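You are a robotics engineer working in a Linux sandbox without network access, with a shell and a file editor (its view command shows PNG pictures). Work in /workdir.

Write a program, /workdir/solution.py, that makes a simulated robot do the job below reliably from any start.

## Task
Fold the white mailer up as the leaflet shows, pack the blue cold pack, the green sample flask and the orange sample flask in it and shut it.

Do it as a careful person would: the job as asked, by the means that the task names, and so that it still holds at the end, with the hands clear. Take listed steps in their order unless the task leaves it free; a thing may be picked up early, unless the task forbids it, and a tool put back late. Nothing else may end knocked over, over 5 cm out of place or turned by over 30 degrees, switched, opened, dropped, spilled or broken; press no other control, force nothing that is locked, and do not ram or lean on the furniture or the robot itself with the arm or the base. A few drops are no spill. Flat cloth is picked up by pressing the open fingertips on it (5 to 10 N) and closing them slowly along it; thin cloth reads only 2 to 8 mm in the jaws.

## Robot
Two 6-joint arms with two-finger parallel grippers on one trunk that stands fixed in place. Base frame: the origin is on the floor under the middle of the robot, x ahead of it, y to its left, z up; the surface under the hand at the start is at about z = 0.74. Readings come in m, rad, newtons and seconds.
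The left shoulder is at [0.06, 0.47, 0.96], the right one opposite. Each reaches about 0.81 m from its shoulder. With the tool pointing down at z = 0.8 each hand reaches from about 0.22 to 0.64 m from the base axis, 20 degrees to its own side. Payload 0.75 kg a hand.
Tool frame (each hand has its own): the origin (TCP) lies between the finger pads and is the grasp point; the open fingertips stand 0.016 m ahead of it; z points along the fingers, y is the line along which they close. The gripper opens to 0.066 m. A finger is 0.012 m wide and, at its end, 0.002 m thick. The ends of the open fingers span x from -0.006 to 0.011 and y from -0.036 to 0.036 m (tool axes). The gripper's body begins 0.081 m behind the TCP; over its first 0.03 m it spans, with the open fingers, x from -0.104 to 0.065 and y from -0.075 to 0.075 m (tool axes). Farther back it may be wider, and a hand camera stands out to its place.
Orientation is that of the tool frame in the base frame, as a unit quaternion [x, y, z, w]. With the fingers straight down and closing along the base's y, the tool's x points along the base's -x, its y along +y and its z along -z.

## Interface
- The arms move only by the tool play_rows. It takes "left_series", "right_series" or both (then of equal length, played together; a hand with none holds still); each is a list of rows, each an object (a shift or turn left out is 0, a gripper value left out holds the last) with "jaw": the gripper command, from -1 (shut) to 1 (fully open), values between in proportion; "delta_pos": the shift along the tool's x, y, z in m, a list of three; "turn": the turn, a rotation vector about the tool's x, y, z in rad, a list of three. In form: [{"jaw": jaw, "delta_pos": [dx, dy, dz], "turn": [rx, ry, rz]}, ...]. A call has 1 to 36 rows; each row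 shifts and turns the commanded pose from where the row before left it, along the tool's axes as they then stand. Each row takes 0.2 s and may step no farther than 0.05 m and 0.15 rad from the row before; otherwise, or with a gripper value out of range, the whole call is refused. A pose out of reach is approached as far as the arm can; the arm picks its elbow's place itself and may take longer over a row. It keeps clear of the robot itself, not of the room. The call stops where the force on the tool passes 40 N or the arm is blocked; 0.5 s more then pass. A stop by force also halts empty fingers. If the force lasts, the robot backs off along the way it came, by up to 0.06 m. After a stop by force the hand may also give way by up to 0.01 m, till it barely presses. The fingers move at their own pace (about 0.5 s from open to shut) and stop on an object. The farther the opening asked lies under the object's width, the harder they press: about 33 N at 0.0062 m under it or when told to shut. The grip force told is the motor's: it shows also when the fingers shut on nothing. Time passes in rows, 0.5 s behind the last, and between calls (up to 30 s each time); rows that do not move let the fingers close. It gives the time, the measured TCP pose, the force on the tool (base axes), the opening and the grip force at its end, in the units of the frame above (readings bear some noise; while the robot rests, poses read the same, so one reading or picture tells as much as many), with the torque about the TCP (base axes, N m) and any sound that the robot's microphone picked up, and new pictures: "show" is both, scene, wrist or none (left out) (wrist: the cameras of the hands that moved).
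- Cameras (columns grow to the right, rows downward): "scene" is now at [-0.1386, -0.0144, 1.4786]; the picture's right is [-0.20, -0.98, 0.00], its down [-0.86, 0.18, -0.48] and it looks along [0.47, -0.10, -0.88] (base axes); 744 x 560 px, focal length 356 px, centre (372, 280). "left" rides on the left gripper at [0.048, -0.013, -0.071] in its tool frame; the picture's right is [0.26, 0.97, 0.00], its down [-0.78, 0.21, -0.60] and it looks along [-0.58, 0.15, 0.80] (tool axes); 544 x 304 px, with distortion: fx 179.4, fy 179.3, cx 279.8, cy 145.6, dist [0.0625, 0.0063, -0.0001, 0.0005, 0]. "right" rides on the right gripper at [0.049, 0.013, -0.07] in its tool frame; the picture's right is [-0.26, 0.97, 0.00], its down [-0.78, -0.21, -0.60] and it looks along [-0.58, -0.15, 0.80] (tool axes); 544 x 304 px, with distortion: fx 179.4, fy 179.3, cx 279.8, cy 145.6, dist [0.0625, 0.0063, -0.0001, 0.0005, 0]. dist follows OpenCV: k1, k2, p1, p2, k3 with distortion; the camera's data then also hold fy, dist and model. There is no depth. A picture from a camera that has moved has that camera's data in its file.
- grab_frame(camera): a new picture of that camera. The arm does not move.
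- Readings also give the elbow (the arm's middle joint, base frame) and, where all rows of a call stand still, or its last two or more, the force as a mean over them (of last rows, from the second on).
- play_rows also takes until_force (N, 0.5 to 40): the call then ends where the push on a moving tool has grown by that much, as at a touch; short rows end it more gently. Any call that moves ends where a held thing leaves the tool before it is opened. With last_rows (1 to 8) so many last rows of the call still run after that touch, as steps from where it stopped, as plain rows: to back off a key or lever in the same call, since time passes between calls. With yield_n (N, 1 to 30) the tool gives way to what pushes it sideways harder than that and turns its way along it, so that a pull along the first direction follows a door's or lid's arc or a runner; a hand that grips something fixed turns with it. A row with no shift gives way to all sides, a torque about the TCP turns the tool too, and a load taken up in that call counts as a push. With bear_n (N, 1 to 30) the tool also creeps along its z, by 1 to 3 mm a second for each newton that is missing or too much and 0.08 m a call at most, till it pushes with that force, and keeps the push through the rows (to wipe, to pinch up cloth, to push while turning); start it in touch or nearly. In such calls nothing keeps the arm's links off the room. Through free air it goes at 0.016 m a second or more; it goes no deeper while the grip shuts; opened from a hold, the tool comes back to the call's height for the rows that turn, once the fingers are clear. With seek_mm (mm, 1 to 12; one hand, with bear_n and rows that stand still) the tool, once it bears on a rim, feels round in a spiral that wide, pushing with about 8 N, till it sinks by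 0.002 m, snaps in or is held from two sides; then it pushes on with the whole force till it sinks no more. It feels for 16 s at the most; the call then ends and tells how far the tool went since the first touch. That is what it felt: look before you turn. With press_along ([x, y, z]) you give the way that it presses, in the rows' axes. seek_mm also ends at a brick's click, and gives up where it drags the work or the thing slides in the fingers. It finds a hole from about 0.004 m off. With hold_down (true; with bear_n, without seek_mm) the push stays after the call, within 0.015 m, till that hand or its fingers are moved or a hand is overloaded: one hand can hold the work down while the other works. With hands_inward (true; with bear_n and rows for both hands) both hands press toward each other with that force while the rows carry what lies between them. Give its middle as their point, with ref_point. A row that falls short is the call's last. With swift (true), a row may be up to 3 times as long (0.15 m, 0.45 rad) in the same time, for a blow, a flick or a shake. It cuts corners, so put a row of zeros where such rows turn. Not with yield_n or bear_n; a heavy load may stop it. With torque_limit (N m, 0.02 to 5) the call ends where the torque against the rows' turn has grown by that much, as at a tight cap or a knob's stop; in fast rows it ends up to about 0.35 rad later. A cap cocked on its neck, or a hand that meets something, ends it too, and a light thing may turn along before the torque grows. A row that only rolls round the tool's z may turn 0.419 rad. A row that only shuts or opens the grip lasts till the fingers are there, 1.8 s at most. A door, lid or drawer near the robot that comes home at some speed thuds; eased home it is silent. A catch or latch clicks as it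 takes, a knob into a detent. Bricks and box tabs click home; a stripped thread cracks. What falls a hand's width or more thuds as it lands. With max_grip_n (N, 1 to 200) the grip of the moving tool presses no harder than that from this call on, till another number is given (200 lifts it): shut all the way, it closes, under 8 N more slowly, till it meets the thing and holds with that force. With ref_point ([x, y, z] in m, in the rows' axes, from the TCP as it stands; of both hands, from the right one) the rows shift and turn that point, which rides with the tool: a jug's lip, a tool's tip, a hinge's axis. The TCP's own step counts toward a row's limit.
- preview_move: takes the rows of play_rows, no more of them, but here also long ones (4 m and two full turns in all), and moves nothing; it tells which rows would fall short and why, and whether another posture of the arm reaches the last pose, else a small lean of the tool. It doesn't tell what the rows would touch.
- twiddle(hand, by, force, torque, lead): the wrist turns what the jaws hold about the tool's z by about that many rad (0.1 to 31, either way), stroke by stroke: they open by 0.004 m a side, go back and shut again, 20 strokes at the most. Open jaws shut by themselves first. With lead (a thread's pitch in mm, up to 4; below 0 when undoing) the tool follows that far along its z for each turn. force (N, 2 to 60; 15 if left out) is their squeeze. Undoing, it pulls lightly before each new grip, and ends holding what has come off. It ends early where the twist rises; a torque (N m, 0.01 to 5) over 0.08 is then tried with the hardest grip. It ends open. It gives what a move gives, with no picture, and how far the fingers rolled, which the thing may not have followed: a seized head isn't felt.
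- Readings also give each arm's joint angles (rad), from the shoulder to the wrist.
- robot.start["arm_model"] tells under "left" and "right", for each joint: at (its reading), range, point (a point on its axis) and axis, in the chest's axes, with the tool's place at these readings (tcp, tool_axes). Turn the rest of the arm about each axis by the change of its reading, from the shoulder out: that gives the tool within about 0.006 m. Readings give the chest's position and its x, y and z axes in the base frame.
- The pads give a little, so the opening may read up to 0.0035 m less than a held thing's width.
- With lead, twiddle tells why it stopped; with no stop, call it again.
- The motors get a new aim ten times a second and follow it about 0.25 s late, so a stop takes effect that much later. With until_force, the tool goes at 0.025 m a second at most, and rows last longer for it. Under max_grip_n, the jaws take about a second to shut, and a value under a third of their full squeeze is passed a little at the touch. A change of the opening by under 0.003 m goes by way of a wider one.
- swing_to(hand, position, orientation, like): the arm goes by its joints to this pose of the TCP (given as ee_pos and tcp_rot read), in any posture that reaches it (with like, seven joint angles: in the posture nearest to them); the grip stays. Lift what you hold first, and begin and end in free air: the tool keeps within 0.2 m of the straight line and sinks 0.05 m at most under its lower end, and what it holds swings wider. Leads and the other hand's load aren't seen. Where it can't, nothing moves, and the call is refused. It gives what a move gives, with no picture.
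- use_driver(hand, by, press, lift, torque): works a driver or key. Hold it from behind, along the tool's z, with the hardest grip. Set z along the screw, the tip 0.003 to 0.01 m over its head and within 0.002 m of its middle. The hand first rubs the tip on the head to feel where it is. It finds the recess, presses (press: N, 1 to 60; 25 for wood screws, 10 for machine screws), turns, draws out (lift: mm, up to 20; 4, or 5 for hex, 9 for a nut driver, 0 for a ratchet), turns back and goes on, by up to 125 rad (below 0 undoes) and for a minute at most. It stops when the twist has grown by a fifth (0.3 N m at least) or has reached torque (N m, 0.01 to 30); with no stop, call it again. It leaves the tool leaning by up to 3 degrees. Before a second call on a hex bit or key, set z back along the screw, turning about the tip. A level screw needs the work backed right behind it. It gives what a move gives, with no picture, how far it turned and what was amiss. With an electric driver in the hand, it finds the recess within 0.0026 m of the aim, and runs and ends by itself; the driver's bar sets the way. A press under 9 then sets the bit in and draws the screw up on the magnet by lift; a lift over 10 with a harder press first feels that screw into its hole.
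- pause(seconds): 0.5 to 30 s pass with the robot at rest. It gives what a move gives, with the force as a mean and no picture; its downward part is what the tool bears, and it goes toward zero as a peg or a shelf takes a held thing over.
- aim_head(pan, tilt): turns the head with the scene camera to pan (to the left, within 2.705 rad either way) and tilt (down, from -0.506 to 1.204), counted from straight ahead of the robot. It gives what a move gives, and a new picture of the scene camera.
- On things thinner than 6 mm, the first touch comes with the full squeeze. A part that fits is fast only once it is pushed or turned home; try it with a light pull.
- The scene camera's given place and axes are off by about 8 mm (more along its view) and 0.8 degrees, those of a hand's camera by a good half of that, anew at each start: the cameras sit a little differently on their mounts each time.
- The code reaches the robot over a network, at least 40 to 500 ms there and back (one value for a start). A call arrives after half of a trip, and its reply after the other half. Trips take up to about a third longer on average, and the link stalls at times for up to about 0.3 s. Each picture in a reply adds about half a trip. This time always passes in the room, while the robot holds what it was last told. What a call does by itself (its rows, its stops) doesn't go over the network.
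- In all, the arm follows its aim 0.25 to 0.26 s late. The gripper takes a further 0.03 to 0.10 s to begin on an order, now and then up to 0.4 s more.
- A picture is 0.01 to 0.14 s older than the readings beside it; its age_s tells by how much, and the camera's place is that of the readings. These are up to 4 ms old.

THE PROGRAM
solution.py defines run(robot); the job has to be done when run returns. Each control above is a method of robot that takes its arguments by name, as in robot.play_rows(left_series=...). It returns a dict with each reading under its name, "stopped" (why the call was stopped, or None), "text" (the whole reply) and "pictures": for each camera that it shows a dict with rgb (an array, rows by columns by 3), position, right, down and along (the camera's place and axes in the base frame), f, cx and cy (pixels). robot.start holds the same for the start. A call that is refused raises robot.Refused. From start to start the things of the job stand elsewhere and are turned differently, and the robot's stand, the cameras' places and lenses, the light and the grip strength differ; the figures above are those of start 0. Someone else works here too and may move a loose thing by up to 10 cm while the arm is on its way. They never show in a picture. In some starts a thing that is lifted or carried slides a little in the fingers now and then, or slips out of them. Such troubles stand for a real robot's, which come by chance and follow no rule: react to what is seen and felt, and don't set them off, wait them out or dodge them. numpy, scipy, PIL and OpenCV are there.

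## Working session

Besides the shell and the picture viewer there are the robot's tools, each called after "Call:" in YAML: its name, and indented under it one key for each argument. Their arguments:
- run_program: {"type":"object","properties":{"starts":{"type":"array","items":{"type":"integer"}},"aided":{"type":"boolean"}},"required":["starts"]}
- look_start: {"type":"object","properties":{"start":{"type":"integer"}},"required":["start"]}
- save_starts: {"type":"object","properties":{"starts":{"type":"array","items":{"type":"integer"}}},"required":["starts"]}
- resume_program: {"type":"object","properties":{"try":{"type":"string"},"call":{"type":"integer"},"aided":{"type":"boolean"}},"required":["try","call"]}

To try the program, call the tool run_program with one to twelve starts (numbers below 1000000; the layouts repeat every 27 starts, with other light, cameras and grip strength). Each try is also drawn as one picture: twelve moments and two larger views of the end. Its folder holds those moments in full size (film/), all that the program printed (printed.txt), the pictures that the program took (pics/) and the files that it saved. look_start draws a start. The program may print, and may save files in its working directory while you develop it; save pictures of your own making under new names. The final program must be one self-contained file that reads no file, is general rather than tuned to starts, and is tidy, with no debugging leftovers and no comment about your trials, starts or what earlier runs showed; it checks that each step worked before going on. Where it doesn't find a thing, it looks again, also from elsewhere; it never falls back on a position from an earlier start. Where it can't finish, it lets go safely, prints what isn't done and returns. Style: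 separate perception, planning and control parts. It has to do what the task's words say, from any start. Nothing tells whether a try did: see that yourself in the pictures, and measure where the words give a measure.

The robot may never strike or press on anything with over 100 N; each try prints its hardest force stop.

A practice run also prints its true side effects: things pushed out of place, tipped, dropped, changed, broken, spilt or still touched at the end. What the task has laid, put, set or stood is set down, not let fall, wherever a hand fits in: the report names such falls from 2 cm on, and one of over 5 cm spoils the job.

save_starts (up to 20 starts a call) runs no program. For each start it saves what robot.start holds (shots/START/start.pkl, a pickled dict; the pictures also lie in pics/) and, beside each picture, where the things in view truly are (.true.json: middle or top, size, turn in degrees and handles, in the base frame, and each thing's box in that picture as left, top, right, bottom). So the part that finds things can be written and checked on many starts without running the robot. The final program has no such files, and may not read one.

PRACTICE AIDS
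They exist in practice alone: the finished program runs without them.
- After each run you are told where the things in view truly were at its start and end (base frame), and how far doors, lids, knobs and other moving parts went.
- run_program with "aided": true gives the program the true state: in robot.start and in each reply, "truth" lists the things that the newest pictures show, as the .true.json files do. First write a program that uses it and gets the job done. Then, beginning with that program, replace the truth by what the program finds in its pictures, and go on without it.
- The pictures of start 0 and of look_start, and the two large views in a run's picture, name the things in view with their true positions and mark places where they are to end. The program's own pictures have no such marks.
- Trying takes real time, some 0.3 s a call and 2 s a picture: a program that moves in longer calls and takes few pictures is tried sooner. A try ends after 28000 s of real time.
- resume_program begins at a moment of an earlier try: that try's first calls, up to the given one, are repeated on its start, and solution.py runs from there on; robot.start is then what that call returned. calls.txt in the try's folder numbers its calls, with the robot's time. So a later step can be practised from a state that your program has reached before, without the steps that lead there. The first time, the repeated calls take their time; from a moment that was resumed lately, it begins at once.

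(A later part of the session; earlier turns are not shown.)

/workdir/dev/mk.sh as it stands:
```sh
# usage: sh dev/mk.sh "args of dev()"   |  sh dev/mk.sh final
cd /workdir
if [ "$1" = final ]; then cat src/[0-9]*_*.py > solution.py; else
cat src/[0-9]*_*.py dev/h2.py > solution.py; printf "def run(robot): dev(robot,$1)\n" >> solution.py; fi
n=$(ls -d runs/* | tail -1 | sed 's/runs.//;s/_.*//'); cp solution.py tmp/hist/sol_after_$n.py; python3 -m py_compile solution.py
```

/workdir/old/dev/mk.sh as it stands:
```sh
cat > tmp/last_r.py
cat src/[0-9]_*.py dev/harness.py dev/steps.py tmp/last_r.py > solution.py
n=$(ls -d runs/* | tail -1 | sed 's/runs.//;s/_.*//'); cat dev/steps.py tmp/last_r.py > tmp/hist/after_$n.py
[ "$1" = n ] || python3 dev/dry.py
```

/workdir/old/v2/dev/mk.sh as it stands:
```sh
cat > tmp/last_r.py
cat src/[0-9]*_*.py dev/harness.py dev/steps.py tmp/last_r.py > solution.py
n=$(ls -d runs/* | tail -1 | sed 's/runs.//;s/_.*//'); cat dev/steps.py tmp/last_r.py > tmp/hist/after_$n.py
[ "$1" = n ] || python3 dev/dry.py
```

```bash
cd /workdir; cat src/5_plan.py
```

```text
# ----------------------------------------------------------------------------------------
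# Planning
# ----------------------------------------------------------------------------------------

REST = {"left": hand_pose([0.32, 0.20, 0.96], -30), "right": hand_pose([0.36, -0.45, 0.95], 10)}

# Poses from which the hands' cameras see the flat blank in widely different postures.
SURVEY_POSES = {
    "left": [hand_pose([0.33, -0.13, 0.86], 0, 40, -30), hand_pose([0.33, -0.02, 0.84], -20, 30, -100),
             hand_pose([0.38, 0.00, 0.87], -90), hand_pose([0.41, 0.03, 0.87], 180, 35, -20),
             hand_pose([0.50, -0.04, 0.85], 180, 30, -80)],
    "right": [hand_pose([0.42, -0.28, 0.85], -130, 35, 60), hand_pose([0.41, -0.38, 0.86], 20, 20, 80),
              hand_pose([0.32, -0.12, 0.86], 50, 10, -100), hand_pose([0.40, -0.36, 0.84], 110, 15, -60),
              hand_pose([0.50, -0.20, 0.86], 170, 5, 30)]}

# Poses from which the hands' cameras overlook the table.
LOOKOUTS = {"left": [hand_pose([0.36, 0.10, 0.95], -20), hand_pose([0.52, 0.08, 0.93], -90, 10, -40),
                     hand_pose([0.34, 0.05, 0.90], -140)],
            "right": [hand_pose([0.42, -0.50, 0.93], 10), hand_pose([0.54, -0.38, 0.93], 90, 10, 10),
                      hand_pose([0.32, -0.45, 0.90], 130)]}

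# Where the mailer has to lie for each part of the work to be within the hands' reach.
BACK_PLACE = (0.305, -0.215, 0)
FRONT_PLACE = (0.362, -0.18, 0)
LEFT_WALL_PLACE = (0.305, -0.125, 0)
RIGHT_EARS_PLACE = (0.345, -0.07, 18)
RIGHT_WALL_PLACE = (0.345, -0.06, 3)
PACKING_PLACE = (0.34, -0.28, 0)
LID_PLACE = (0.36, -0.08, 0)

# Where each item is out of the folding's way, and where the right hand can pick it up.
PARKING = {COLD_PACK: (0.415, 0.115), GREEN_FLASK: (0.52, 0.05), ORANGE_FLASK: (0.47, -0.46)}
PICKING = {COLD_PACK: (0.38, -0.02), GREEN_FLASK: (0.38, -0.02), ORANGE_FLASK: (0.47, -0.42)}

# Where the box stands while an item goes in, and the item's v and the height of its underside there.
BERTHS = {COLD_PACK: (PACKING_PLACE, -24, 3), GREEN_FLASK: (PACKING_PLACE, 31, 3), ORANGE_FLASK: (LID_PLACE, -23, 20)}


def spot(place, u, v, w):
    """A point given in mm in the mailer's frame."""
    return carry(on_table(place), np.array([u, v, w]) * MM)


def axis(place, way):
    return turn(Z, place[2]) @ way


def over(place, u, v, w, heading=0, lean=0, toward=0, point=TIP):
    """A hand's pose, with its point and its bearings given in the mailer's frame."""
    return hand_pose(spot(place, u, v, w), place[2] + heading, lean, place[2] + toward, point)


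def on_panel(mailer, panel, position, fingers, jaws, point=TIP):
    """A hand's pose, with its point (mm) and the ways of its fingers and jaws given as in the flat blank."""
    z = unit(fingers)
    y = unit(jaws - z * (jaws @ z))
    rotation = np.stack([np.cross(y, z), y, z], 1)
    return mailer.pose(panel) @ frame(np.array(position) * MM - rotation @ point, rotation)


def moved(place, to):
    """The motion that takes the mailer from one place to another."""
    return on_table(to) @ inverse(on_table(place))


def tipped(place, u, degrees):
    """The motion that tips the mailer about a line across it; its far end rises if degrees are negative."""
    return about(spot(place, u, 0, 0), axis(place, Y), degrees)


def leaning(shoulder, position, heading):
    """A hand's pose with its fingertips at a position, leaning as its reach and the robot's plate demand."""
    away = (position - shoulder)[:2]
    lean = np.interp(np.linalg.norm(away), (0.55, 0.60, 0.64, 0.67, 0.70, 0.725), (0, 10, 20, 30, 40, 48)) * unit(away)
    lean[0] -= np.interp(position[0], (0.2, 0.3), (35, 0))
    return hand_pose(position, heading, np.linalg.norm(lean), bearing(lean))


# Where fingertips press to draw the mailer along: u, v, the jaws' opening and the hand's heading.
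ON_FLAT_BLANK = {"right": (15, -20, OPEN, 90), "left": (30, 205, SHUT, 0)}
ON_RIGHT_END = {"right": (-10, -200, SHUT, 170)}


def pressing(shoulder, place, w, u, v, jaw, heading):
    """Shut fingers may lean as they press on the mailer; open ones stand upright, so that both touch."""
    position, heading = spot(place, u, v, w), place[2] + heading
    return leaning(shoulder, position, heading) if jaw == SHUT else hand_pose(position, heading)


# The blank's left end serves as a handle until the front wall stands.

HANDLE_FOLDS = {"left outer": 7, "left top": 14, "left inner": 35}


def bent_end(place, fold):
    return Mailer(place, {"left top": fold / 2, "left inner": fold / 2})


def at_left_end(place, fold, beyond, w):
    """The outer fingertip against the edge of the blank's left end, which it bends up by friction."""
    point = bent_end(place, fold).point(0, 248.5 + beyond, 0, "left inner") + w * MM * Z
    return hand_pose(point, place[2], 10, place[2] - 90, fingertip(1))


def under_left_end(place, v, w, lean):
    return over(place, 0, v, w, 0, lean, -90, fingertip(1))


def handle_grip(place, fold=50):
    return hand_pose(bent_end(place, fold).point(0, 223, 1.5, "left inner"), place[2], 90 - fold, place[2] - 90)


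def under_lid(place, fold, aside=0):
    """Shut fingers that sweep the back wall up from under the lid, with the hand beyond the right wing."""
    holds = [(15, 225, -50, -12, 1), (22, 228, -42, -12, 12), (32, 229, -26, -5, 24), (45, 229, -14, 10, 24),
             (60, 226, -10, 22, 24), (85, 196, -16, 38, 22), (105, 140, -24, 55, 22)]
    radius, v, slant, inward = blend(fold, holds)
    cos, sin = cos_sin(inward)
    mailer = Mailer(place, {"back": fold})
    jaws = mailer.pose("back")[:3, :3].T @ axis(place, -X)
    return on_panel(mailer, "back", (59 + radius, v - aside, -6), np.r_[-sin, cos * cos_sin(slant)], jaws)


def on_back_wall(place, fold):
    """Shut fingers that bend the back wall past upright, so that it stays up."""
    point = Mailer(place, {"back": fold}).point(125, -15, -2, "back")
    return hand_pose(point, place[2] + 90, np.interp(fold, (110, 142), (45, 17)), place[2] + 180)


def front_grip(place, fold, tip=0, lean=0):
    """A pinch on the front wall, with the mailer tipped back by tip."""
    pinch = on_panel(Mailer(place, {"front": fold}), "front", (-101, -58, 1.5), np.r_[cos_sin(lean), 0], -Z)
    return tipped(place, 59, tip) @ pinch


def sprung_front_grip(place, fold):
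    """The pinch on the upright front wall, set down to where that spot is when the wall has sprung back."""
    cos, sin = cos_sin(fold)
    return shifted(front_grip(place, 92, lean=20), axis(place, 42 * MM * np.array([-cos, 0, sin - 1])))


def way_to_front(place):
    """Open jaws pass behind the robot's plate and around the front wall of the tipped mailer."""
    grip = front_grip(place, 30, 25)
    lower = carry(grip, fingertip(1))
    v = carry(inverse(on_table(place)), lower)[1] / MM
    return [shifted(grip, spot(place, u, v, w) - lower) for u, w in ((-135, 130), (-125, 68), (-100, 62))] + [grip]


# An ear is pushed in by shut fingers. A stroke gives its wall (-1 front, 1 back), the ear's folds at the
# halts and on the way back, the way out as v and w, and then, by the ear's fold, the fingertips' height
# and the hand's heading, lean and toward as for the left side.
FRONT_EAR = (-1, (-35, 90, 158), (122, 83), (60, 40), [(60, 28, -90, 32, -90), (140, 28, -90, 38, -90)])
EAR_STROKES = {
    "left": [FRONT_EAR,
             (1, (-55, 20, 98), (62,), (60, 40), [(0, 27, -95, 49, -96), (50, 27, -95, 49, -90)]),
             (1, (25, 100, 152), (120,), (10, 65), [(55, 42, -158, 34, -42), (100, 30, -158, 34, -42)])],
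    "right": [(1, (-50, 20, 100, 160), (124, 85), (60, 40),
               [(-50, 29, -95, 53, -97), (20, 29, -94, 54, -96), (55, 29, -89, 54, -93),
                (100, 37, -82, 54, -90), (130, 37, -62, 52, -72), (158, 37, -48, 54, -63)]),
              FRONT_EAR]}


def ear_stroke(place, sign, wall, halts, way_back, way_out, holds):
    """The pose from which to begin pushing an ear in, and the strokes that do it and come back out."""
    def at(fold, radius=43, aside=(0, 0)):
        w, heading, lean, toward = blend(fold, holds)
        cos, sin = cos_sin(fold)
        u, v = 59 - radius * sin + 5 * cos, 90 + radius * cos + 5 * sin
        return over(place, wall * u, sign * (v + aside[0]), w + aside[1], sign * heading, lean, sign * toward)

    strokes = [[at(halts[0])]]
    strokes += [[at(fold) for fold in between(a, b, (b - a) // 14 + 1)] for a, b in zip(halts, halts[1:])]
    strokes.append([at(fold, 48) for fold in way_back] + [at(way_back[-1], 48, way_out)])
    return at(halts[0], aside=(60, 40)), [[(pose, SHUT) for pose in stroke] for stroke in strokes]


# A side wall is raised and rolled over by the fingertip that ends up inside the box. A step gives that fingertip's v and w,
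# the hand's lean inward, the jaws' opening and the hand's heading as for the right side.
WALL_APPROACH = [[(275, 130, 44, 0, 90)], [(275, 15, 48, 0, 90)], [(228, 15, 48, 0, 90)]]
WALL_RAISING = [[(215, 36, 46, 0, 90)], [(185, 52, 44, 0, 95)], [(160, 54, 42, 0, 100)],
                [(141, 55, 40, 0, 110)], [(123, 67, 36, 0, 130)]]
WALL_RAISED = {"left": [[(127, 95, 32, 0, 155)]], "right": [[(106, 74, 32, 0, 145)]]}
WALL_TIPPING = {"left": [[(108, 94, 25, 0, 165), (94, 91, 22, 30, 170)], [(80, 89, 20, 34, 175)]],
                "right": [[(108, 100, 25, 0, 165), (94, 99, 22, 30, 170)], [(80, 97, 20, 34, 175)]]}
WALL_ROLLING = [[(73, 81, 18, 32, 180)], [(75, 69, 12, 25, 180)], [(74, 55, 4, 23, 180)]]
WALL_ROLLING_AGAIN = [[(104, 125, 30, 66, 150)], [(104, 76, 30, 66, 150)], [(50, 78, 30, 66, 160)],
                      [(50, 62, 20, 54, 172)], [(58, 46, 8, 40, 180)]]
WALL_LOWERING = [[(66, 36, 0, 31, 180)], [(60, 18, 0, 38, 180)]]
WALL_STRADDLING = [[(64, 110, -3, 46, 180)]]
WALL_SEATING = [[(64, 16, -3, 46, 180)]]


def wall_strokes(place, sign, strokes):
    return [[(over(place, -10, sign * v, w, -sign * heading, lean, -sign * 90, fingertip(sign, jaw)), jaw)
             for v, w, lean, jaw, heading in stroke] for stroke in strokes]


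def back_righting(place):
    """One finger draws the back wall upright while the other keeps the left wall up."""
    strokes = [[(30, 152, 92, 45, 0), (100, 152, 100, 48, 66)], [(100, 110, 112, 50, 66)], [(53, 110, 112, 50, 66)],
               [(44, 110, 112, 50, 66)], [(66, 112, 112, 50, 66), (66, 156, 98, 45, 66)], [(0, 156, 92, 42, 0)]]
    return [[(over(place, u, v, w, -90, lean, -90, fingertip(1, jaw)), jaw) for u, v, w, lean, jaw in stroke]
            for stroke in strokes] + wall_strokes(place, 1, [[(128, 86, 30, 0, 155)]])


def wall_grip(place, sign, w=48):
    """A grip from above on a finished side wall."""
    return over(place, -12, sign * 89.5, w, 180)


def on_left_wall(place, w):
    """Both open fingertips on top of the left wall, with the hand clear of the lid's swing."""
    return over(place, -5, 90, w, 90, 35, -90, TIP - 4 * MM * X)


# A wing is swept round by one finger and creased between both. A step gives that fingertip's way
# ahead of the lid and its v, and the jaws' opening.
WING_SWEEP = [[(-30, 185, 0), (-30, 130, 0)], [(0, 130, 0), (24, 121, 10)], [(39, 107, 40), (45, 88, 66)],
              [(43, 66, 66), (35, 48, 66)]]
WING_CREASE = [[(24, 44, 46), (12, 44, 22), (1.5, 44, 0)], [(1.5, 44, 0)] * 3]
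WING_RELEASE = [[(22, 44, 44), (40, 55, 66), (45, 90, 66), (45, 150, 66)]]


def beside_lid(mailer, sign, ahead, v, jaw, height=50, lean=56):
    cos, sin = cos_sin(lean)
    return on_panel(mailer, "lid", (134 + height, sign * v, 1.5 + ahead), (-cos, -sign * sin, 0), -sign * Z,
                    fingertip(-sign, jaw))


def wing_strokes(mailer, sign, strokes):
    return [[(beside_lid(mailer, sign, *step), step[2]) for step in stroke] for stroke in strokes]


def flap_grip(mailer, fold, radius=33):
    cos, sin = cos_sin(10)
    return on_panel(mailer.with_folds({"flap": fold}), "flap", (249 + radius, -25, 1.5), (-cos, sin, 0), Z)


def tucking(mailer):
    """Strokes in which one finger keeps the flap bent as the other swings the lid down, and then shuts it."""
    def tilted(tilt, flap=0):
        return mailer.with_folds({"back": 87, "lid": tilt + 3, "flap": flap})

    def on_lid(tilt, radius, off):
        return tilted(tilt).point(134 + radius, -30, 1.5 - off, "lid")

    def on_flap(tilt, flap, radius):
        return tilted(tilt, flap).point(249 + radius, -30, -0.5, "flap")

    def jaws(lean):
        return axis(mailer.place, np.insert(cos_sin(lean), 1, 0)) * OPENING

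    def span(front, rear):
        way = axis(-mailer.place, rear - front)
        pose = hand_pose((front + rear) / 2, mailer.place[2] + 90, bearing(way[::2]), mailer.place[2])
        return [(pose, np.linalg.norm(way) / MM)]

    now = mailer.folds["back"] + mailer.folds["lid"] - 90
    leading = [span(on_flap(tilt, flap, 50), on_flap(tilt, flap, 50) + jaws(lean))
               for tilt, flap, lean in ((now, mailer.folds["flap"], 0), (12, 68, -5), (28, 78, -8)) if tilt >= now]
    bending = [span(on_flap(tilt, flap, 48), on_lid(tilt, radius, 1))
               for tilt, flap, radius in ((40, 90, 83), (46, 106, 82), (56, 108, 82), (68, 108, 82)) if tilt >= now]
    letting, *shutting = [span(on_lid(tilt, radius, 2) - jaws(lean), on_lid(tilt, radius, 2))
                          for tilt, radius, lean in ((70, 84, 25), (80, 92, -8), (90, 92, -8))]
    return leading + bending + [letting], shutting


def surface(parts):
    """Points all over convex parts."""
    shares = np.linspace(0.2, 0.8, 4)[:, None, None]
    pairs = np.array([pair for part in parts for pair in itertools.combinations(part, 2)])
    return np.vstack([*parts, *(shares * pairs[:, 0] + (1 - shares) * pairs[:, 1])])


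class Space:
    """The room that is left to one hand among the table, the robot, the mailer and the other hand."""

    WANTED, AMPLE = 0.025, 0.04

    def __init__(self, arm, other, mailer, jaw):
        load = [block((-46, 54), (-28, 28), (-6, 14))] if arm.holds in ITEMS else []
        self.arm, self.mailer, self.body = arm, mailer, surface(hand_parts(np.eye(4), jaw) + load)
        self.other = spatial.cKDTree(surface(other.parts()))
        corners = {panel: mailer.corners(panel) for panel in PANELS} if mailer else {}
        self.bounds = {panel: (at.min(0) - self.AMPLE, at.max(0) + self.AMPLE) for panel, at in corners.items()}

    def room(self, pose):
        """How far the hand at a pose is from the mailer, the robot's plate and the other arm, if not amply."""
        points = carry(pose, self.body)
        least, most = points.min(0), points.max(0)
        rooms = [self.AMPLE, np.maximum(points[:, 0] - PLATE[-1, 0], points[:, 2] - PLATE[-1, 2]).min(),
                 self.other.query(points[::5], distance_upper_bound=0.06)[0].min() - 0.015]
        rooms += [self.mailer.distance(panel, points).min() for panel, (low, high) in self.bounds.items()
                  if (least < high).all() and (most > low).all()]
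        return min(rooms)

    def _rooms(self, pose):
        """The room beside the hand, and that beyond an item's height under it."""
        return np.array([self.room(pose), carry(pose, self.body)[:, 2].min() - TABLE - 0.01])

    def _lack(self, start, end, ends, too_much=np.inf):
        """By how much the room falls short on a swing. It need only grow with the way from the route's ends."""
        worst, path = 0, np.linspace(start, end, int(abs(end - start).max() / 0.05) + 3)
        for q in itertools.chain(path[2::3], path[1::3], path[::3]):
            pose = self.arm.chain.true_pose(q)
            wanted = np.min([rooms - 4 * MM + 0.1 * np.linalg.norm(pose[:3, 3] - at) for at, rooms in ends], 0)
            worst = max(worst, *(np.minimum(wanted, self.WANTED) - self._rooms(pose)))
            if worst >= too_much:
                break
        return worst

    def route(self, pose):
        """The joint angles by way of which the hand swings to a pose: the shortest way with room enough."""
        chain, side = self.arm.chain, SIDES[self.arm.hand] * Y
        start, end = self.arm.goal_q, chain.posture(pose)
        require(end is not None, f"the {self.arm.hand} hand cannot reach {pose[:3, 3].round(3)}")

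        def ways_out(q):
            here = chain.true_pose(q)
            shifts = (-0.07 * here[:3, 2], 0.07 * Z, 0.09 * side + 0.03 * Z, 0.03 * Z - 0.05 * X, 0.15 * Z,
                      0.12 * Z - 0.08 * X, 0.16 * side + 0.12 * Z)
            tries = [chain.joints(shifted(here, by), q) for by in shifts]
            return [q] + [out for out, miss in tries if miss < MM and out[4] > 0.2]

        def length(way):
            return np.linalg.norm(np.diff(way, axis=0) * [1, 1, 0.7, 0.3, 0.4, 0.2], axis=1).sum()

        ends = [(at[:3, 3], self._rooms(at)) for at in (self.arm.goal, pose)]
        middles = [[], [chain.posture(REST[self.arm.hand])], [chain.posture(shifted(REST[self.arm.hand], 0.09 * Z))]]
        ways = [[start, out, *middle, back, end] for out, middle, back
                in itertools.product(ways_out(start), middles, ways_out(end))]
        ways.sort(key=length)
        for allowed in np.array([1, 6, 12, 18, 24, np.inf]) * MM:
            clear = {}
            for way in ways:
                legs = {(id(a), id(b)): (a, b) for a, b in zip(way, way[1:]) if a is not b}
                for key, leg in legs.items():
                    if key not in clear and all(clear.get(other, True) for other in legs):
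                        clear[key] = self._lack(*leg, ends, allowed) < allowed
                if all(clear.get(key) for key in legs):
                    return [b for _, b in legs.values()]

    def grasp(self, place):
        """The heading with which the hand best comes down over an item, or None if it cannot."""
        def merit(heading):
            poses = [hand_pose([*place[:2], TABLE + w * MM], heading) for w in (5, 50, 100)]
            if any(self.arm.chain.posture(pose) is None for pose in poses) or min(map(self.room, poses)) < 0.015:
                return -np.inf
            return -abs(wrap(heading - 130))

        heading = max((place[2], place[2] + 180), key=merit)
        return heading if np.isfinite(merit(heading)) and place[0] > PLATE[-1, 0] + 0.1 else None

    def drag(self, start, end):
        """The poses in which two fingertips on an item begin and end drawing it toward end, or None."""
        shoulder = self.arm.chain.shoulder
        away = bearing(start - shoulder[:2])
        for share in (1, 0.7, 0.4):
            ways = []
            for twist in (0, 45, -45, 90, -90, 135, -135):
                poses = [leaning(shoulder, np.r_[position, TABLE + 18 * MM], away + twist)
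                         for position in (start, start + share * (end - start))]
                if all(self.arm.chain.posture(pose) is not None for pose in poses):
                    room = min(self.room(shifted(pose, lift * Z)) for pose in poses for lift in (0, 0.04))
                    ways.append((min(room, 0.03) - abs(twist) * MM / 20, poses))
            if ways:
                return max(ways, key=lambda way: way[0])[1]
        return None


def in_the_way(item, place, mailer):
    """Whether an item lies where the blank or a hand has to pass during the folding."""
    points = surface(item.bodies(place))
    blanks = [Mailer(passing) for passing in np.linspace(mailer.place, BACK_PLACE, 3)]
    if min(blank.distance(panel, points).min() for blank in blanks for panel in PANELS) < 0.02:
        return True
    lanes = [(FRONT_PLACE, (-65, 0), (65, 255)), (FRONT_PLACE, (-70, 250), (22, 320)), (BACK_PLACE, (235, -260), (315, 0))]
    for origin, low, high in lanes:
        local = carry(inverse(on_table(origin)), points)[:, :2] / MM
        if ((local > low) & (local < high)).all(1).any():
            return True
    return False
```

```bash
cd /workdir; cat src/4_ctrl.py; cat dev/h2.py
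```

```text
# ----------------------------------------------------------------------------------------
# Control
# ----------------------------------------------------------------------------------------

ROW_TIME = 0.2
SHUT, OPEN, FULL_GRIP = 0, 66, 200
ROW_SHIFT, ROW_TURN, ROWS_PER_CALL = 0.042, 0.135, 36
DOWN = np.diag([-1.0, 1.0, -1.0])
TIP = np.array([0.004, 0, 0.017])


def hand_pose(position, heading=0, lean=0, toward=0, point=TIP):
    """The tool's pose with its point at a position.

    The hand's camera looks along the bearing heading and the jaws close across it; the
    fingers lean from straight down toward the bearing toward.
    """
    rotation = turn(turn(Z, toward) @ -Y, lean) @ turn(Z, heading) @ DOWN
    return frame(position - rotation @ point, rotation)


def fingertip(side, width=OPEN):
    """One fingertip in the tool's frame, with the jaws so many mm apart."""
    return TIP + side * width * MM / 2 * Y


def jaw_command(width):
    return float(np.clip(2 * width * MM / OPENING - 1, -1, 1))


class Arm:
    """One arm: where it is, where it is meant to go, and the rows queued for it.

    The joints are soft and have friction. So the motors are aimed ahead of the goal: by the
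    friction's dead band in the direction of travel, and by the give that yields a wanted push.
    Openings of the jaws are given in mm.
    """

    STIFFNESS = np.array([43, 265, 227, 10.4, 37, 10.4])
    DEAD_BAND = np.array([5, 10, 6, 2, 2, 4]) * 1e-3

    def __init__(self, hand, start):
        self.hand, self.chain = hand, Chain(start, hand)
        self.pushing_point, self.holds = TIP, None
        self.take(start)
        self.resync()

    def take(self, reply):
        rotation = Rotation.from_quat(reply[self.hand + "_tcp_rot"]).as_matrix()
        self.read = frame(reply[self.hand + "_ee_pos"], rotation)
        self.q = self.chain.read_joints(self.read, np.array(reply[self.hand + "_joint angles"])[Chain.JOINTS])
        self.force = np.array(reply[self.hand + "_ft_force"])
        self.width = reply[self.hand + "_grip_width"] / MM

    def resync(self):
        """Take the place where the arm has got to as its goal and as the motors' aim."""
        self.sent_q = self.aim_q = self.goal_q = self.q
        self.lead, self.push, self.rows = np.zeros(6), np.zeros(3), []

    def drop_rows(self):
        """Forget the queued rows, and take the place where the arm has got to as its goal."""
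        self.rows, self.goal_q, self.aim_q = [], self.q, self.sent_q
        self.lead, self.push = np.zeros(6), np.zeros(3)

    @property
    def pose(self):
        return self.chain.true_pose(self.q)

    @property
    def tip(self):
        return carry(self.pose, TIP)

    @property
    def goal(self):
        return self.chain.true_pose(self.goal_q)

    def _step(self, q, jaw=None):
        """Queue one step of the goal; it takes more than one row only where one is too short."""
        self.lead = np.clip(self.lead + 3 * (q - self.goal_q), -self.DEAD_BAND, self.DEAD_BAND)
        self.goal_q = q
        pose, jacobian, _ = self.chain.links(q)
        wrench = np.r_[self.push, np.cross(pose[:3, :3] @ self.pushing_point, self.push)]
        start, end = self.aim_q, q + self.lead + jacobian.T @ wrench / self.STIFFNESS
        step = gap(self.chain.read_pose(start), self.chain.read_pose(end))
        count = int(max(np.linalg.norm(step[:3]) / 0.048, np.linalg.norm(step[3:]) / 0.146)) + 1
        self.rows += [(start + share * (end - start), jaw) for share in np.arange(1, count + 1) / count]
        self.aim_q = end

    def send(self, count):
        """The first queued rows in the robot's form, as steps from the motors' last aim."""
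        series = []
        for aim_q, jaw in self.rows[:count]:
            while True:
                step = inverse(self.chain.read_pose(self.sent_q)) @ self.chain.read_pose(aim_q)
                shift, rotation = step[:3, 3], to_rotvec(step[:3, :3])
                if np.linalg.norm(shift) < 0.0495 and np.linalg.norm(rotation) < 0.149:
                    break
                aim_q = 0.9 * aim_q + 0.1 * self.sent_q
            self.sent_q = aim_q
            series.append({"delta_pos": shift.tolist(), "turn": rotation.tolist(),
                           **({} if jaw is None else {"jaw": jaw_command(jaw)})})
        return series

    def line(self, pose, speed=0.15, jaw=None, push=None, rows=1):
        """Queue a straight move of the tool, along which its push changes to the given force."""
        start, first_push = self.goal, self.push
        step = gap(start, pose)
        count = int(np.ceil(max(np.linalg.norm(step[:3]) / (speed * ROW_TIME), np.linalg.norm(step[3:]) / ROW_TURN, rows)))
        for share in np.arange(1, count + 1) / count:
            q, miss = self.chain.joints(nudged(start, share * step), self.goal_q)
            require(miss < 3 * MM, f"the {self.hand} hand cannot reach {pose[:3, 3].round(3)}")
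            if push is not None:
                self.push = first_push + share * (push - first_push)
            self._step(q, jaw)
        return self

    def shift(self, by, **how):
        return self.line(shifted(self.goal, by), **how)

    def bear(self, push, rows=1):
        return self.line(self.goal, push=push, rows=rows)

    def swing(self, end, jaw=None):
        """Queue a move by the joints, through free air, to the joint angles end; at half the pace with a load."""
        path = np.linspace(self.goal_q, end, 25)
        poses = [self.chain.read_pose(q) for q in path]
        steps = np.array([gap(a, b) for a, b in zip(poses, poses[1:])])
        rows = np.maximum(np.linalg.norm(steps[:, :3], axis=1) / ROW_SHIFT, np.linalg.norm(steps[:, 3:], axis=1) / ROW_TURN)
        rows = np.r_[0, np.cumsum(rows + 1e-6)] * (2 if self.holds else 1)
        for at in np.linspace(0, rows[-1], int(rows[-1]) + 2)[1:]:
            self._step(np.array([np.interp(at, rows, joint) for joint in path.T]), jaw)
        return self

    def wait(self, rows=1, jaw=None):
        self.rows += [(self.aim_q, jaw)] * rows
        return self

    def learn(self, share):
        """Put a share of what the last free move fell short by down to the motors' aim."""
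        self.sent_q = self.aim_q = self.aim_q - share * (self.goal_q - self.q)
        self.lead = np.clip(self.lead + 3 * (self.goal_q - self.q), -self.DEAD_BAND, self.DEAD_BAND)

    def miss(self):
        return np.linalg.norm(self.tip - carry(self.goal, TIP))

    def parts(self):
        return self.chain.parts(self.q, self.width)


def keep_in_step(*arms):
    count = max(len(arm.rows) for arm in arms)
    for arm in arms:
        arm.wait(count - len(arm.rows))


class Rig:
    """Both arms and the cameras."""

    def __init__(self, robot):
        self.robot, self.clicks = robot, 0
        self.arms = {hand: Arm(hand, robot.start) for hand in HANDS}
        pictures = robot.start["pictures"]
        self.mounts = {hand: find_mount(pictures[hand], inverse(arm.read) @ told_pose(pictures[hand]))
                       for hand, arm in self.arms.items()}
        self.scene_pose = told_pose(pictures["scene"])

    def _send(self, arms, options):
        aims = [arm.sent_q for arm in arms]
        series = {arm.hand + "_series": arm.send(ROWS_PER_CALL) for arm in arms}
        try:
            reply = self.robot.play_rows(**series, **options)
        except self.robot.Refused as refusal:
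            for arm, aim in zip(arms, aims):
                arm.sent_q = aim
            raise Trouble(f"a move was refused ({refusal})") from refusal
        self.clicks += reply["text"].count("click")
        for arm in self.arms.values():
            arm.take(reply)
        return reply

    def play(self, **options):
        """Play the queued rows of both arms. Returns why they were stopped, or None."""
        moving = [arm for arm in self.arms.values() if arm.rows]
        keep_in_step(*moving)
        for _ in range(len(moving[0].rows) + 8):
            reply = self._send(moving, options)
            stopped, done = reply["stopped"], ROWS_PER_CALL
            short = re.search(r"(left|right) hand out of reach\D*(\d+)", reply["text"])
            if stopped and ("left the tool" not in stopped or any(arm.holds in ITEMS for arm in moving)):
                break
            if stopped:
                # Card that springs off the fingers ends a call too, and slackens both arms: go on from there.
                done = int(re.search(r"row (\d+)", stopped)[1]) - 1
                for arm in self.arms.values():
                    arm.sent_q = arm.q
                    arm.wait()
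                    if arm not in moving:
                        self._send([arm.wait()], {})
                        arm.rows = []
            elif short:
                done = int(short[2])
                for arm in moving:
                    arm.sent_q = arm.q if arm.hand == short[1] else arm.rows[done - 1][0]
            for arm in moving:
                arm.rows = arm.rows[done:]
            if not moving[0].rows:
                return None
        for arm in self.arms.values():
            arm.resync()
        return stopped

    def act(self, **options):
        """Play rows that nothing should stop."""
        stopped = self.play(**options)
        require(not stopped, f"a move was {stopped}")

    def move(self, within=None):
        """Play rows that lead through free air; within is how many mm the fingertips may miss by."""
        moving = [arm for arm in self.arms.values() if arm.rows]
        for _ in range(4):
            self.act()
            off = [arm for arm in moving if within and arm.miss() > within * MM]
            for arm in moving:
                arm.learn(0.9 if arm in off else 0.3)
            if not off:
                return
            moving = [arm.shift(NONE) for arm in off]
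        self.act()

    def press(self, arm, force, within=3):
        """Play the queued rows, then have an arm bear down with a force."""
        for _ in range(4):
            if not arm.rows:
                if abs(force - arm.force[2]) < within:
                    return
                arm.bear(arm.push - np.clip(0.85 * (force - arm.force[2]), -12, 12) * Z)
            self.act()

    def follow(self, arm, strokes, speed=0.08, rows=1):
        """Lead a hand along strokes, with a halt after each. A stroke is a list of poses with openings."""
        for stroke in strokes:
            for pose, jaw in stroke:
                arm.line(pose, speed, jaw, rows=rows)
            self.act()

    def lower(self, arm, pose):
        """Lower a hand to a pose, or only till it touches down. A true touch is felt twice at one height."""
        for _ in range(4):
            height = arm.tip[2]
            arm.line(pose, 0.025)
            if not self.play(until_force=10) or height - arm.tip[2] < 3 * MM:
                return

    def view(self, camera):
        pose = self.scene_pose if camera == "scene" else self.arms[camera].pose @ self.mounts[camera]
        reply = self.robot.grab_frame(camera=camera)
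        self.clicks += reply["text"].count("click")
        return View(reply["pictures"][camera], pose)


# ------------------------------------------------------------------ dev harness
import sys, os, pickle, time, glob, traceback
np.set_printoptions(precision=1, suppress=True, linewidth=220)
SHORT={'front wall':'F','back wall':'B','left front ear':'LFe','right front ear':'RFe','left back ear':'LBe','right back ear':'RBe','left outer wall':'Lo','left wall top':'Lt','left inner wall':'Li','right outer wall':'Ro','right wall top':'Rt','right inner wall':'Ri','lid':'lid','left lid wing':'Lw','right lid wing':'Rw','tuck flap':'flap'}
LONG={'F':'front','B':'back','LFe':'left front ear','RFe':'right front ear','LBe':'left back ear','RBe':'right back ear','Lo':'left outer','Lt':'left top','Li':'left inner','Ro':'right outer','Rt':'right top','Ri':'right inner','lid':'lid','Lw':'left wing','Rw':'right wing','flap':'flap'}
ABBR={v:k for k,v in LONG.items()}
PIV={'left outer wall':(0,93),'right outer wall':(0,-93),'back wall':(59,0),'front wall':(-59,0)}
def tplace(r):
    T={t['name']:t for t in r.get('truth',[])}
    if 'white mailer' not in T: return None
    m=T['white mailer']; A=[(0,0)]; B=[m['centre'][:2]]
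    for k,v in PIV.items():
        if 'white mailer '+k in T: A.append(v); B.append(T['white mailer '+k]['pivot'][:2])
    A=np.array(A)*MM; B=np.array(B); a=A-A.mean(0); b=B-B.mean(0)
    yaw=np.degrees(np.arctan2((a[:,0]*b[:,1]-a[:,1]*b[:,0]).sum(),(a*b).sum())) if len(A)>2 else wrap(m['yaw']+90)
    return np.r_[B.mean(0)-turn(Z,yaw)[:2,:2]@A.mean(0),yaw]
def tang(r):
    T={t['name']:t for t in r.get('truth',[])}
    return {v:T['white mailer '+k]['now'] for k,v in SHORT.items() if 'white mailer '+k in T}
def pl(p): return '-' if p is None else f'({p[0]*1e3:.0f} {p[1]*1e3:.0f} {p[2]:.1f})'
class H: inject=(); job=None; n=0; last={}; t=0; out=None; gauge=None; watch=(); stage=''; t0=time.time(); px=None
def log(*a): print(*a,file=H.out,flush=True)
def gauged(p):
    if p is None or H.gauge is None: return p
    T=H.gauge@on_table(p); return np.r_[T[:2,3],bearing(T[:,0])]
def where(depth=2):
    fs=[f for f in traceback.extract_stack()[:-1] if f.name in JOBFN]
    return '>'.join(f.name for f in fs[-depth:])
def tstr(r):
    p=tplace(r); T={t['name']:t for t in r.get('truth',[])}
    return pl(gauged(p))+(f" tilt {T['white mailer']['tilt']}" if p is not None and T['white mailer']['tilt']>1 else '')+''.join(f' {k}={v:.0f}' for k,v in tang(r).items() if abs(v)>=1.5)
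class Proxy:
    def __init__(s,robot): s._r=robot; s.start=robot.start; s.Refused=robot.Refused
    def __getattr__(s,name):
        f=getattr(s._r,name)
        def call(**k):
            job=H.job; w=where(); watch=name=='play_rows' and any(x in where(9).split('>') for x in H.watch)
            r=f(**k,**({'show':'scene'} if watch else {})); H.n+=1; H.last=r; H.t=r.get('time_s',H.t)
            if name=='play_rows' and job:
                o=f"  #{H.n} {w}"; P=gauged(tplace(r)) if watch else None
                if P is None and job.mailer: P=job.place
                inb=(lambda p:(carry(inverse(on_table(P)),p)*1e3).round().astype(int)) if P is not None else (lambda p:((p-TABLE*Z)*1e3).round().astype(int))
                for h,a in job.arms.items():
                    if h+'_series' in k:
                        a.take(r); o+=f" {h[0].upper()}{len(k[h+'_series'])} {inb(a.tip)} e{inb(a.tip)-inb(carry(a.goal,TIP))} F{a.force.round().astype(int)} w{a.width:.1f}"
                    elif np.linalg.norm(r[h+'_ft_force'])>22 and watch: o+=f" ({h[0]}F{np.round(r[h+'_ft_force']).astype(int)})"
                extra=[l[:150] for l in r['text'].split('\n') if any(x in l for x in ('heard','out of reach'))]
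                if r.get('stopped'): extra.append(r['stopped'][:110])
                log(re.sub(' +',' ',o).replace('[ ','['),tstr(r) if watch else '',*(['!!']+extra if extra else []))
            if r.get('pictures') and job:
                for c,p in r['pictures'].items():
                    pose=job.rig.scene_pose if c=='scene' else job.arms[c].pose@job.rig.mounts[c]
                    pickle.dump(dict(n=H.n,cam=c,pic=p,pose=pose,truth=r.get('truth'),arms={h:(a.pose,a.width*MM,a.q) for h,a in job.arms.items()},gauge=H.gauge,
                        mailer=job.mailer and (job.place,job.mailer.folds)),open(f'shot{H.n:03d}_{c}.pkl','wb'))
            if name=='play_rows':
                for inj in H.inject:
                    if inj[0] in where(9).split('>') and (len(inj)<3 or inj[2] in where(9)):
                        inj[1]-=1
                        if inj[1]==0:
                            for a in job.arms.values(): a.take(r)
                            job.right.holds=job.right.holds and (job.right.holds if len(inj)<4 else 'x'); log(f'T #{H.n} INJECTED',where(4)); raise Trouble('injected')
            return r
        return call
JOBFN={k for c in (Bench,Job) for k in vars(c)}-{'run','attempt','__init__'}
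class Pk(pickle.Pickler):
    def persistent_id(s,o):
        if isinstance(o,Proxy): return 'robot'
        if isinstance(o,Item): return 'item:'+o.name
        if isinstance(o,type) and globals().get(o.__name__) is o and o.__module__==Job.__module__: return 'cls:'+o.__name__
class Up(pickle.Unpickler):
    def persistent_load(s,i):
        return H.px if i=='robot' else globals()[i[4:]] if i[:4]=='cls:' else next(x for x in ITEMS if x.name==i[5:])
def checkpoint(job,index):
    r=job.rig.robot.pause(seconds=.5)
    with open(f'ck{H.n:03d}.pkl','wb') as f: Pk(f).dump(dict(job=job,index=index,n=H.n,gauge=H.gauge))
    pickle.dump(np.r_[r['left_ee_pos'],r['right_ee_pos'],r['time_s']*1e-4],open(f'key{H.n:03d}.pkl','wb'))
def _wrap(cls,name):
    def deco(g):
        f=getattr(cls,name); setattr(cls,name,lambda s,*a,**k: g(f,s,*a,**k))
    return deco
@_wrap(Tracker,'locate')
def _(f,s,*a):
    r=f(s,*a); H.misfits=getattr(H,'misfits',[])+[round(r[1],3)]; return r
@_wrap(Bench,'look')
def _(f,job,doubts=(),*a,**k):
    H.misfits=[]
    try: f(job,doubts,*a,**k)
    finally:
        p=gauged(tplace(H.last)); A=tang(H.last)
        log(f'L #{H.n} t{H.t:.0f} {where(3).replace(">look","")}',pl(job.place),'err',pl(None if p is None else job.place-p),*[f"{ABBR[c]}={job.mailer.folds[c]:.0f}/{A.get(ABBR[c],np.nan):.0f}" for c in dict(doubts)],'mis',*H.misfits,'|',
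            *[f'{k}={v:.0f}' for k,v in A.items() if LONG[k] not in dict(doubts) and abs(v-job.mailer.folds[LONG[k]])>4])
_spot=spot_item
def spot_item(view,palette,item,*a):
    r=_spot(view,palette,item,*a); t=[t for t in H.last.get('truth',[]) if t['name'] in item.name]; p=gauged([*t[0]['centre'][:2],t[0]['yaw']]) if t else None
    log(f'I #{H.n}',item.name.split()[1],list(H.last.get('pictures',[])),pl(r),'true',pl(p),t[0]['tilt'] if t else ''); return r
_require=require
def require(c,complaint):
    if not c: log(f'T #{H.n} TROUBLE {where(4)}: {complaint}')
    _require(c,complaint)
@_wrap(Space,'route')
def _(f,s,pose):
    t=time.time(); r=f(s,pose); qs=[s.arm.goal_q]+r; ends=[(at[:3,3],s._rooms(at)) for at in (s.arm.goal,pose)]; lack=max(s._lack(a,b,ends) for a,b in zip(qs,qs[1:]))
    if lack>.004 or len(r)>1: log(('R ' if lack>.01 else '  ')+f'route {where()} {s.arm.hand} legs {len(r)} lack {lack*1e3:.0f} ends {[round(e[1][0]*1e3) for e in ends]} {time.time()-t:.1f}s')
    return r
def layout(s):
    p=tplace(s)
    if p is None: return None
    return min((np.linalg.norm(p[:2]-q[:2]),n) for n,q in pickle.load(open('/workdir/dev/layouts.pkl','rb')).items())[1]
def dev(robot,stop=None,watch=(),tries=5,n=None,inject={}):
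    H.out=open('log.txt','w'); H.px=Proxy(robot); H.watch=watch; first=0; s=robot.start
    if s['time_s']>5:
        key=np.r_[s['left_ee_pos'],s['right_ee_pos'],s['time_s']*1e-4]
        d,f=min((np.linalg.norm(pickle.load(open(f,'rb'))-key),f) for f in glob.glob('/workdir/runs/*/key*.pkl'))
        ck=Up(open(f.replace('key','ck'),'rb')).load(); job,first,H.n,H.gauge=ck['job'],ck['index'],ck['n'],ck['gauge']; log('S resumed',f,round(d,4)); job.__dict__.setdefault('last_seen',job.mailer)
        for a in job.arms.values(): a.take(s)
    else: job=Job(H.px)
    H.inject=[list(i) for i in inject.get(layout(s) if s['time_s']<5 else None,inject.get('all',()))]
    H.job=job; steps=job.steps(); stop=first+n if n else stop
    for i,(name,step) in list(enumerate(steps))[first:stop]:
        if i>first: checkpoint(job,i)
        log(f'S ck#{H.n} t{H.t:.0f} real {time.time()-H.t0:.0f} step {i}: {name}')
        count=[0]
        def once():
            count[0]+=1
            if count[0]>tries: raise StopIteration
            try: return step()
            except (ArithmeticError,ValueError,cv2.error): log('T NUMERIC',traceback.format_exc()); raise
        try: c=job.attempt(once)
        except StopIteration: c='gave up'
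        except Exception: log('T CRASH',traceback.format_exc()); return
        if i==0 and not c and tplace(H.last) is not None: H.gauge=on_table(job.place)@inverse(on_table(tplace(H.last))); log('S blank',pl(job.place),'true',pl(tplace(H.last)))
        if c: log('T FAILED',name,c); print('FAILED',name,c); return
    if stop: checkpoint(job,stop)
    job.rig.view('scene'); log(f'S END ck#{H.n-1} t{H.t:.0f} real {time.time()-H.t0:.0f}',tstr(H.last))
```

```bash
cd /workdir; sh dev/mk.sh ""; timeout 500 python3 dev/dry.py 6 2>&1 | tail -5 | cut -c1-200
```

```text
I drag the green sample flask left (520 22 -88.0) (380 -20 -88.0)
S ck#220 t384 real 15 step 9: pack the orange sample flask
S ck#234 t417 real 17 step 10: fold the lid's wings
S ck#256 t458 real 19 step 11: tuck the flap in and shut the lid
S END ck#282 t510 real 21 -
```

Call:
run_program:
  starts: [28,29,31,34,36,39,41,44,47,50]
  aided: true

```text
start 28: the program ran to its end; ended at 311 s after 147 calls; force stops 0; side effects: none; picture: runs/110_start28/film.png
truly, at the start (base frame, m): white mailer middle [0.264, -0.191, 0.741], turned -86.0 degrees; blue cold pack middle [0.332, 0.105, 0.748], turned 13.0 degrees; white mailer inside top [0.268, -0.191, 0.743], turned -86.0 degrees; green sample flask middle [0.582, 0.0, 0.749], turned -74.0 degrees; orange sample flask middle [0.471, -0.399, 0.749], turned -113.0 degrees; white mailer right back ear middle [0.368, -0.3, 0.741], turned to 0.0 degrees (shut 90.0, open 0.0); white mailer right wall top middle [0.277, -0.362, 0.741], turned to 0.0 degrees (shut 90.0, open 0.0); white mailer right outer wall middle [0.274, -0.322, 0.741], turned to -0.0 degrees (shut 90.0, open 0.0); white mailer right inner wall middle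 [0.28, -0.402, 0.741], turned to 0.0 degrees (shut 90.0, open 0.0); white mailer right lid wing middle [0.463, -0.286, 0.741], turned to 0.0 degrees (shut 90.0, open 0.0); white mailer left inner wall middle [0.248, 0.02, 0.741], turned to 0.0 degrees (shut 90.0, open 0.0); white mailer left wall top middle [0.251, -0.02, 0.741], turned to 0.0 degrees (shut 90.0, open 0.0); white mailer back wall middle [0.36, -0.184, 0.741], turned to -0.0 degrees (shut 90.0, open 0.0); white mailer left outer wall middle [0.254, -0.06, 0.741], turned to -0.0 degrees (shut 90.0, open 0.0); white mailer left back ear middle [0.35, -0.068, 0.741], turned to 0.0 degrees (shut 90.0, open 0.0); white mailer lid middle [0.455, -0.176, 0.741], turned to -0.0 degrees (shut 90.0, open 0.0)
truly, at the end (base frame, m): white mailer middle [0.214, -0.203, 0.741], turned -122.0 degrees; blue cold pack middle [0.415, 0.114, 0.748], turned 14.0 degrees; green sample flask middle [0.582, 0.0, 0.749], turned -74.0 degrees; orange sample flask middle [0.475, -0.459, 0.749], turned -113.0 degrees; white mailer tuck flap middle [0.394, -0.316, 0.904], turned to 0.3 degrees (shut 90.0, open 0.0); white mailer right lid wing middle [0.282, -0.376, 0.838], turned to 0.5 degrees (shut 90.0, open 0.0); white mailer lid middle [0.341, -0.283, 0.838], turned to 0.5 degrees (shut 90.0, open 0.0); yellow cream spout middle [0.291, 0.262, 0.76], turned -55.0 degrees; white mailer right back ear middle [0.223, -0.346, 0.768], turned to 0.4 degrees (shut 90.0, open 0.0); milk tank middle [0.515, 0.245, 0.782], turned -90.0 degrees; white mailer left lid wing middle [0.399, -0.19, 0.837], turned to 0.2 degrees (shut 90.0, open 0.0); white mailer back wall middle [0.286, -0.249, 0.769], turned to 46.3 degrees (shut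 90.0, open 0.0); orange float middle [0.325, 0.415, 0.75], turned -90.0 degrees; white mailer left inner wall middle [0.324, -0.027, 0.759], turned to 27.2 degrees (shut 90.0, open 0.0); brass bowl nut middle [0.215, 0.4, 0.746], turned -180.0 degrees; blue float chamber middle [0.47, 0.415, 0.758], turned -90.0 degrees
truly, parts that move: white mailer right back ear turns from 90 (shut) to 0 (open) degrees: 0 at the start, 0 to 0.4 on the way, 0.4 at the end; white mailer right wall top turns from 90 (shut) to 0 (open) degrees: 0 at the start, -0.2 to 0 on the way, -0 at the end; white mailer right outer wall turns from 90 (shut) to 0 (open) degrees: -0 at the start, -0.6 to 0.2 on the way, 0 at the end; white mailer right inner wall turns from 90 (shut) to 0 (open) degrees: 0 at the start, 0 to 0 on the way, -0 at the end; white mailer right lid wing turns from 90 (shut) to 0 (open) degrees: 0 at the start, 0 to 3.7 on the way, 0.5 at the end; white mailer left inner wall turns from 90 (shut) to 0 (open) degrees: 0 at the start, 0 to 52 on the way, 27.2 at the end; white mailer left wall top turns from 90 (shut) to 0 (open) degrees: 0 at the start, -0.6 to 13.9 on the way, 0.8 at the end; white mailer back wall turns from 90 (shut) to 0 (open) degrees: -0 at the start, -0.5 to 98.4 on the way, 46.3 at the end
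FAILED fold up the back wall the left hand has no proper hold of the blank's end

start 29: the program ran to its end; ended at 728 s after 406 calls; force stops 0; side effects: none; picture: runs/110_start29/film.png
truly, at the start (base frame, m): white mailer middle [0.281, -0.218, 0.741], turned -87.0 degrees; blue cold pack middle [0.355, 0.085, 0.748], turned -21.0 degrees; white mailer inside top [0.285, -0.218, 0.743], turned -87.0 degrees; green sample flask middle [0.485, 0.019, 0.749], turned -100.0 degrees; orange sample flask middle [0.426, -0.479, 0.749], turned -119.0 degrees; white mailer left inner wall middle [0.27, -0.006, 0.741], turned to 0.0 degrees (shut 90.0, open 0.0); white mailer left wall top middle [0.272, -0.046, 0.741], turned to 0.0 degrees (shut 90.0, open 0.0); white mailer left back ear middle [0.37, -0.096, 0.741], turned to 0.0 degrees (shut 90.0, open 0.0); white mailer left outer wall middle [0.274, -0.087, 0.741], turned to -0.0 degrees (shut 90.0, open 0.0); white mailer left lid wing middle [0.466, -0.098, 0.741], turned to 0.0 degrees (shut 90.0, open 0.0); white mailer back wall middle [0.378, -0.213, 0.741], turned to -0.0 degrees (shut 90.0, open 0.0); white mailer right back ear middle [0.382, -0.329, 0.741], turned to 0.0 degrees (shut 90.0, open 0.0); white mailer right outer wall middle [0.288, -0.349, 0.741], turned to -0.0 degrees (shut 90.0, open 0.0); white mailer right wall top middle [0.29, -0.389, 0.741], turned to 0.0 degrees (shut 90.0, open 0.0); white mailer lid middle [0.472, -0.207, 0.741], turned to -0.0 degrees (shut 90.0, open 0.0); white mailer right inner wall middle [0.293, -0.43, 0.741], turned to 0.0 degrees (shut 90.0, open 0.0)
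truly, at the end (base frame, m): white mailer middle [0.352, -0.086, 0.741], turned -91.0 degrees; white mailer inside top [0.356, -0.086, 0.743], turned -91.0 degrees; green sample flask middle [0.358, -0.055, 0.752], turned -1.0 degrees; yellow cream spout middle [0.291, 0.262, 0.76], turned -55.0 degrees; white mailer left wall top middle [0.354, 0.004, 0.816], turned to 92.4 degrees (shut 90.0, open 0.0); white mailer left outer wall middle [0.354, 0.008, 0.779], turned to 89.6 degrees (shut 90.0, open 0.0); white mailer left inner wall middle [0.354, 0.0, 0.779], turned to 87.0 degrees (shut 90.0, open 0.0); milk tank middle [0.515, 0.245, 0.782], turned -90.0 degrees; white mailer right wall top middle [0.35, -0.176, 0.816], turned to 91.0 degrees (shut 90.0, open 0.0); orange float middle [0.325, 0.415, 0.75], turned -90.0 degrees; brass bowl nut middle [0.215, 0.4, 0.746], turned -180.0 degrees; white mailer right outer wall middle [0.35, -0.18, 0.779], turned to 89.6 degrees (shut 90.0, open 0.0); white mailer lid middle [0.357, -0.086, 0.814], turned to 94.6 degrees (shut 90.0, open 0.0); white mailer right inner wall middle [0.35, -0.172, 0.779], turned to 88.4 degrees (shut 90.0, open 0.0); white mailer right lid wing middle [0.356, -0.166, 0.786], turned to 93.6 degrees (shut 90.0, open 0.0); white mailer tuck flap middle [0.298, -0.085, 0.778], turned to 84.7 degrees (shut 90.0, open 0.0)
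truly, parts that move: white mailer left inner wall turns from 90 (shut) to 0 (open) degrees: 0 at the start, 0 to 101 on the way, 87 at the end; white mailer left wall top turns from 90 (shut) to 0 (open) degrees: 0 at the start, -0.2 to 97.5 on the way, 92.4 at the end; white mailer left back ear turns from 90 (shut) to 0 (open) degrees: 0 at the start, -74.6 to 133.3 on the way, 89.5 at the end; white mailer left outer wall turns from 90 (shut) to 0 (open) degrees: -0 at the start, -0.2 to 90.4 on the way, 89.6 at the end; white mailer left lid wing turns from 90 (shut) to 0 (open) degrees: 0 at the start, -0.1 to 172 on the way, 103.1 at the end; white mailer back wall turns from 90 (shut) to 0 (open) degrees: -0 at the start, -0.7 to 161.7 on the way, 87.7 at the end; white mailer right back ear turns from 90 (shut) to 0 (open) degrees: 0 at the start, -74.6 to 153.6 on the way, 89.5 at the end; white mailer right outer wall turns from 90 (shut) to 0 (open) degrees: -0 at the start, -1 to 90.3 on the way, 89.6 at the end

start 31: the program ran to its end; ended at 848 s after 434 calls; force stops 0; side effects: none; picture: runs/110_start31/film.png
truly, at the start (base frame, m): white mailer middle [0.281, -0.23, 0.741], turned -76.0 degrees; blue cold pack middle [0.406, 0.1, 0.748], turned -18.0 degrees; white mailer inside top [0.285, -0.229, 0.743], turned -76.0 degrees; green sample flask middle [0.523, 0.026, 0.749], turned -53.0 degrees; orange sample flask middle [0.432, -0.425, 0.749], turned -99.0 degrees; white mailer left inner wall middle [0.231, -0.024, 0.741], turned to 0.0 degrees (shut 90.0, open 0.0); white mailer left wall top middle [0.24, -0.063, 0.741], turned to 0.0 degrees (shut 90.0, open 0.0); white mailer right outer wall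 middle [0.313, -0.357, 0.741], turned to -0.0 degrees (shut 90.0, open 0.0); white mailer right back ear middle [0.402, -0.32, 0.741], turned to 0.0 degrees (shut 90.0, open 0.0); white mailer left back ear middle [0.346, -0.094, 0.741], turned to 0.0 degrees (shut 90.0, open 0.0); white mailer left outer wall middle [0.25, -0.102, 0.741], turned to -0.0 degrees (shut 90.0, open 0.0); white mailer right wall top middle [0.322, -0.397, 0.741], turned to 0.0 degrees (shut 90.0, open 0.0); white mailer back wall middle [0.375, -0.207, 0.741], turned to -0.0 degrees (shut 90.0, open 0.0); white mailer right inner wall middle [0.332, -0.436, 0.741], turned to 0.0 degrees (shut 90.0, open 0.0); white mailer right front ear middle [0.217, -0.365, 0.741], turned to -0.0 degrees (shut 90.0, open 0.0); white mailer left lid wing middle [0.441, -0.077, 0.741], turned to 0.0 degrees (shut 90.0, open 0.0)
truly, at the end (base frame, m): white mailer middle [0.353, -0.088, 0.741], turned -90.0 degrees; green sample flask middle [0.352, -0.056, 0.752], turned 0.0 degrees; yellow cream spout middle [0.291, 0.262, 0.76], turned -55.0 degrees; white mailer left wall top middle [0.354, 0.003, 0.816], turned to 92.0 degrees (shut 90.0, open 0.0); white mailer left outer wall middle [0.354, 0.006, 0.779], turned to 89.6 degrees (shut 90.0, open 0.0); milk tank middle [0.515, 0.245, 0.782], turned -90.0 degrees; white mailer left inner wall middle [0.354, -0.001, 0.779], turned to 87.5 degrees (shut 90.0, open 0.0); white mailer right wall top middle [0.352, -0.178, 0.817], turned to 89.3 degrees (shut 90.0, open 0.0); orange float middle [0.325, 0.415, 0.75], turned -90.0 degrees; brass bowl nut middle [0.215, 0.4, 0.746], turned -180.0 degrees; white mailer right outer wall middle [0.352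, -0.181, 0.779], turned to 89.6 degrees (shut 90.0, open 0.0); white mailer lid middle [0.357, -0.088, 0.814], turned to 94.5 degrees (shut 90.0, open 0.0); white mailer right inner wall middle [0.352, -0.174, 0.78], turned to 90.1 degrees (shut 90.0, open 0.0); white mailer right lid wing middle [0.358, -0.167, 0.786], turned to 94.8 degrees (shut 90.0, open 0.0); blue float chamber middle [0.47, 0.415, 0.758], turned -90.0 degrees; white mailer tuck flap middle [0.299, -0.087, 0.778], turned to 84.8 degrees (shut 90.0, open 0.0)
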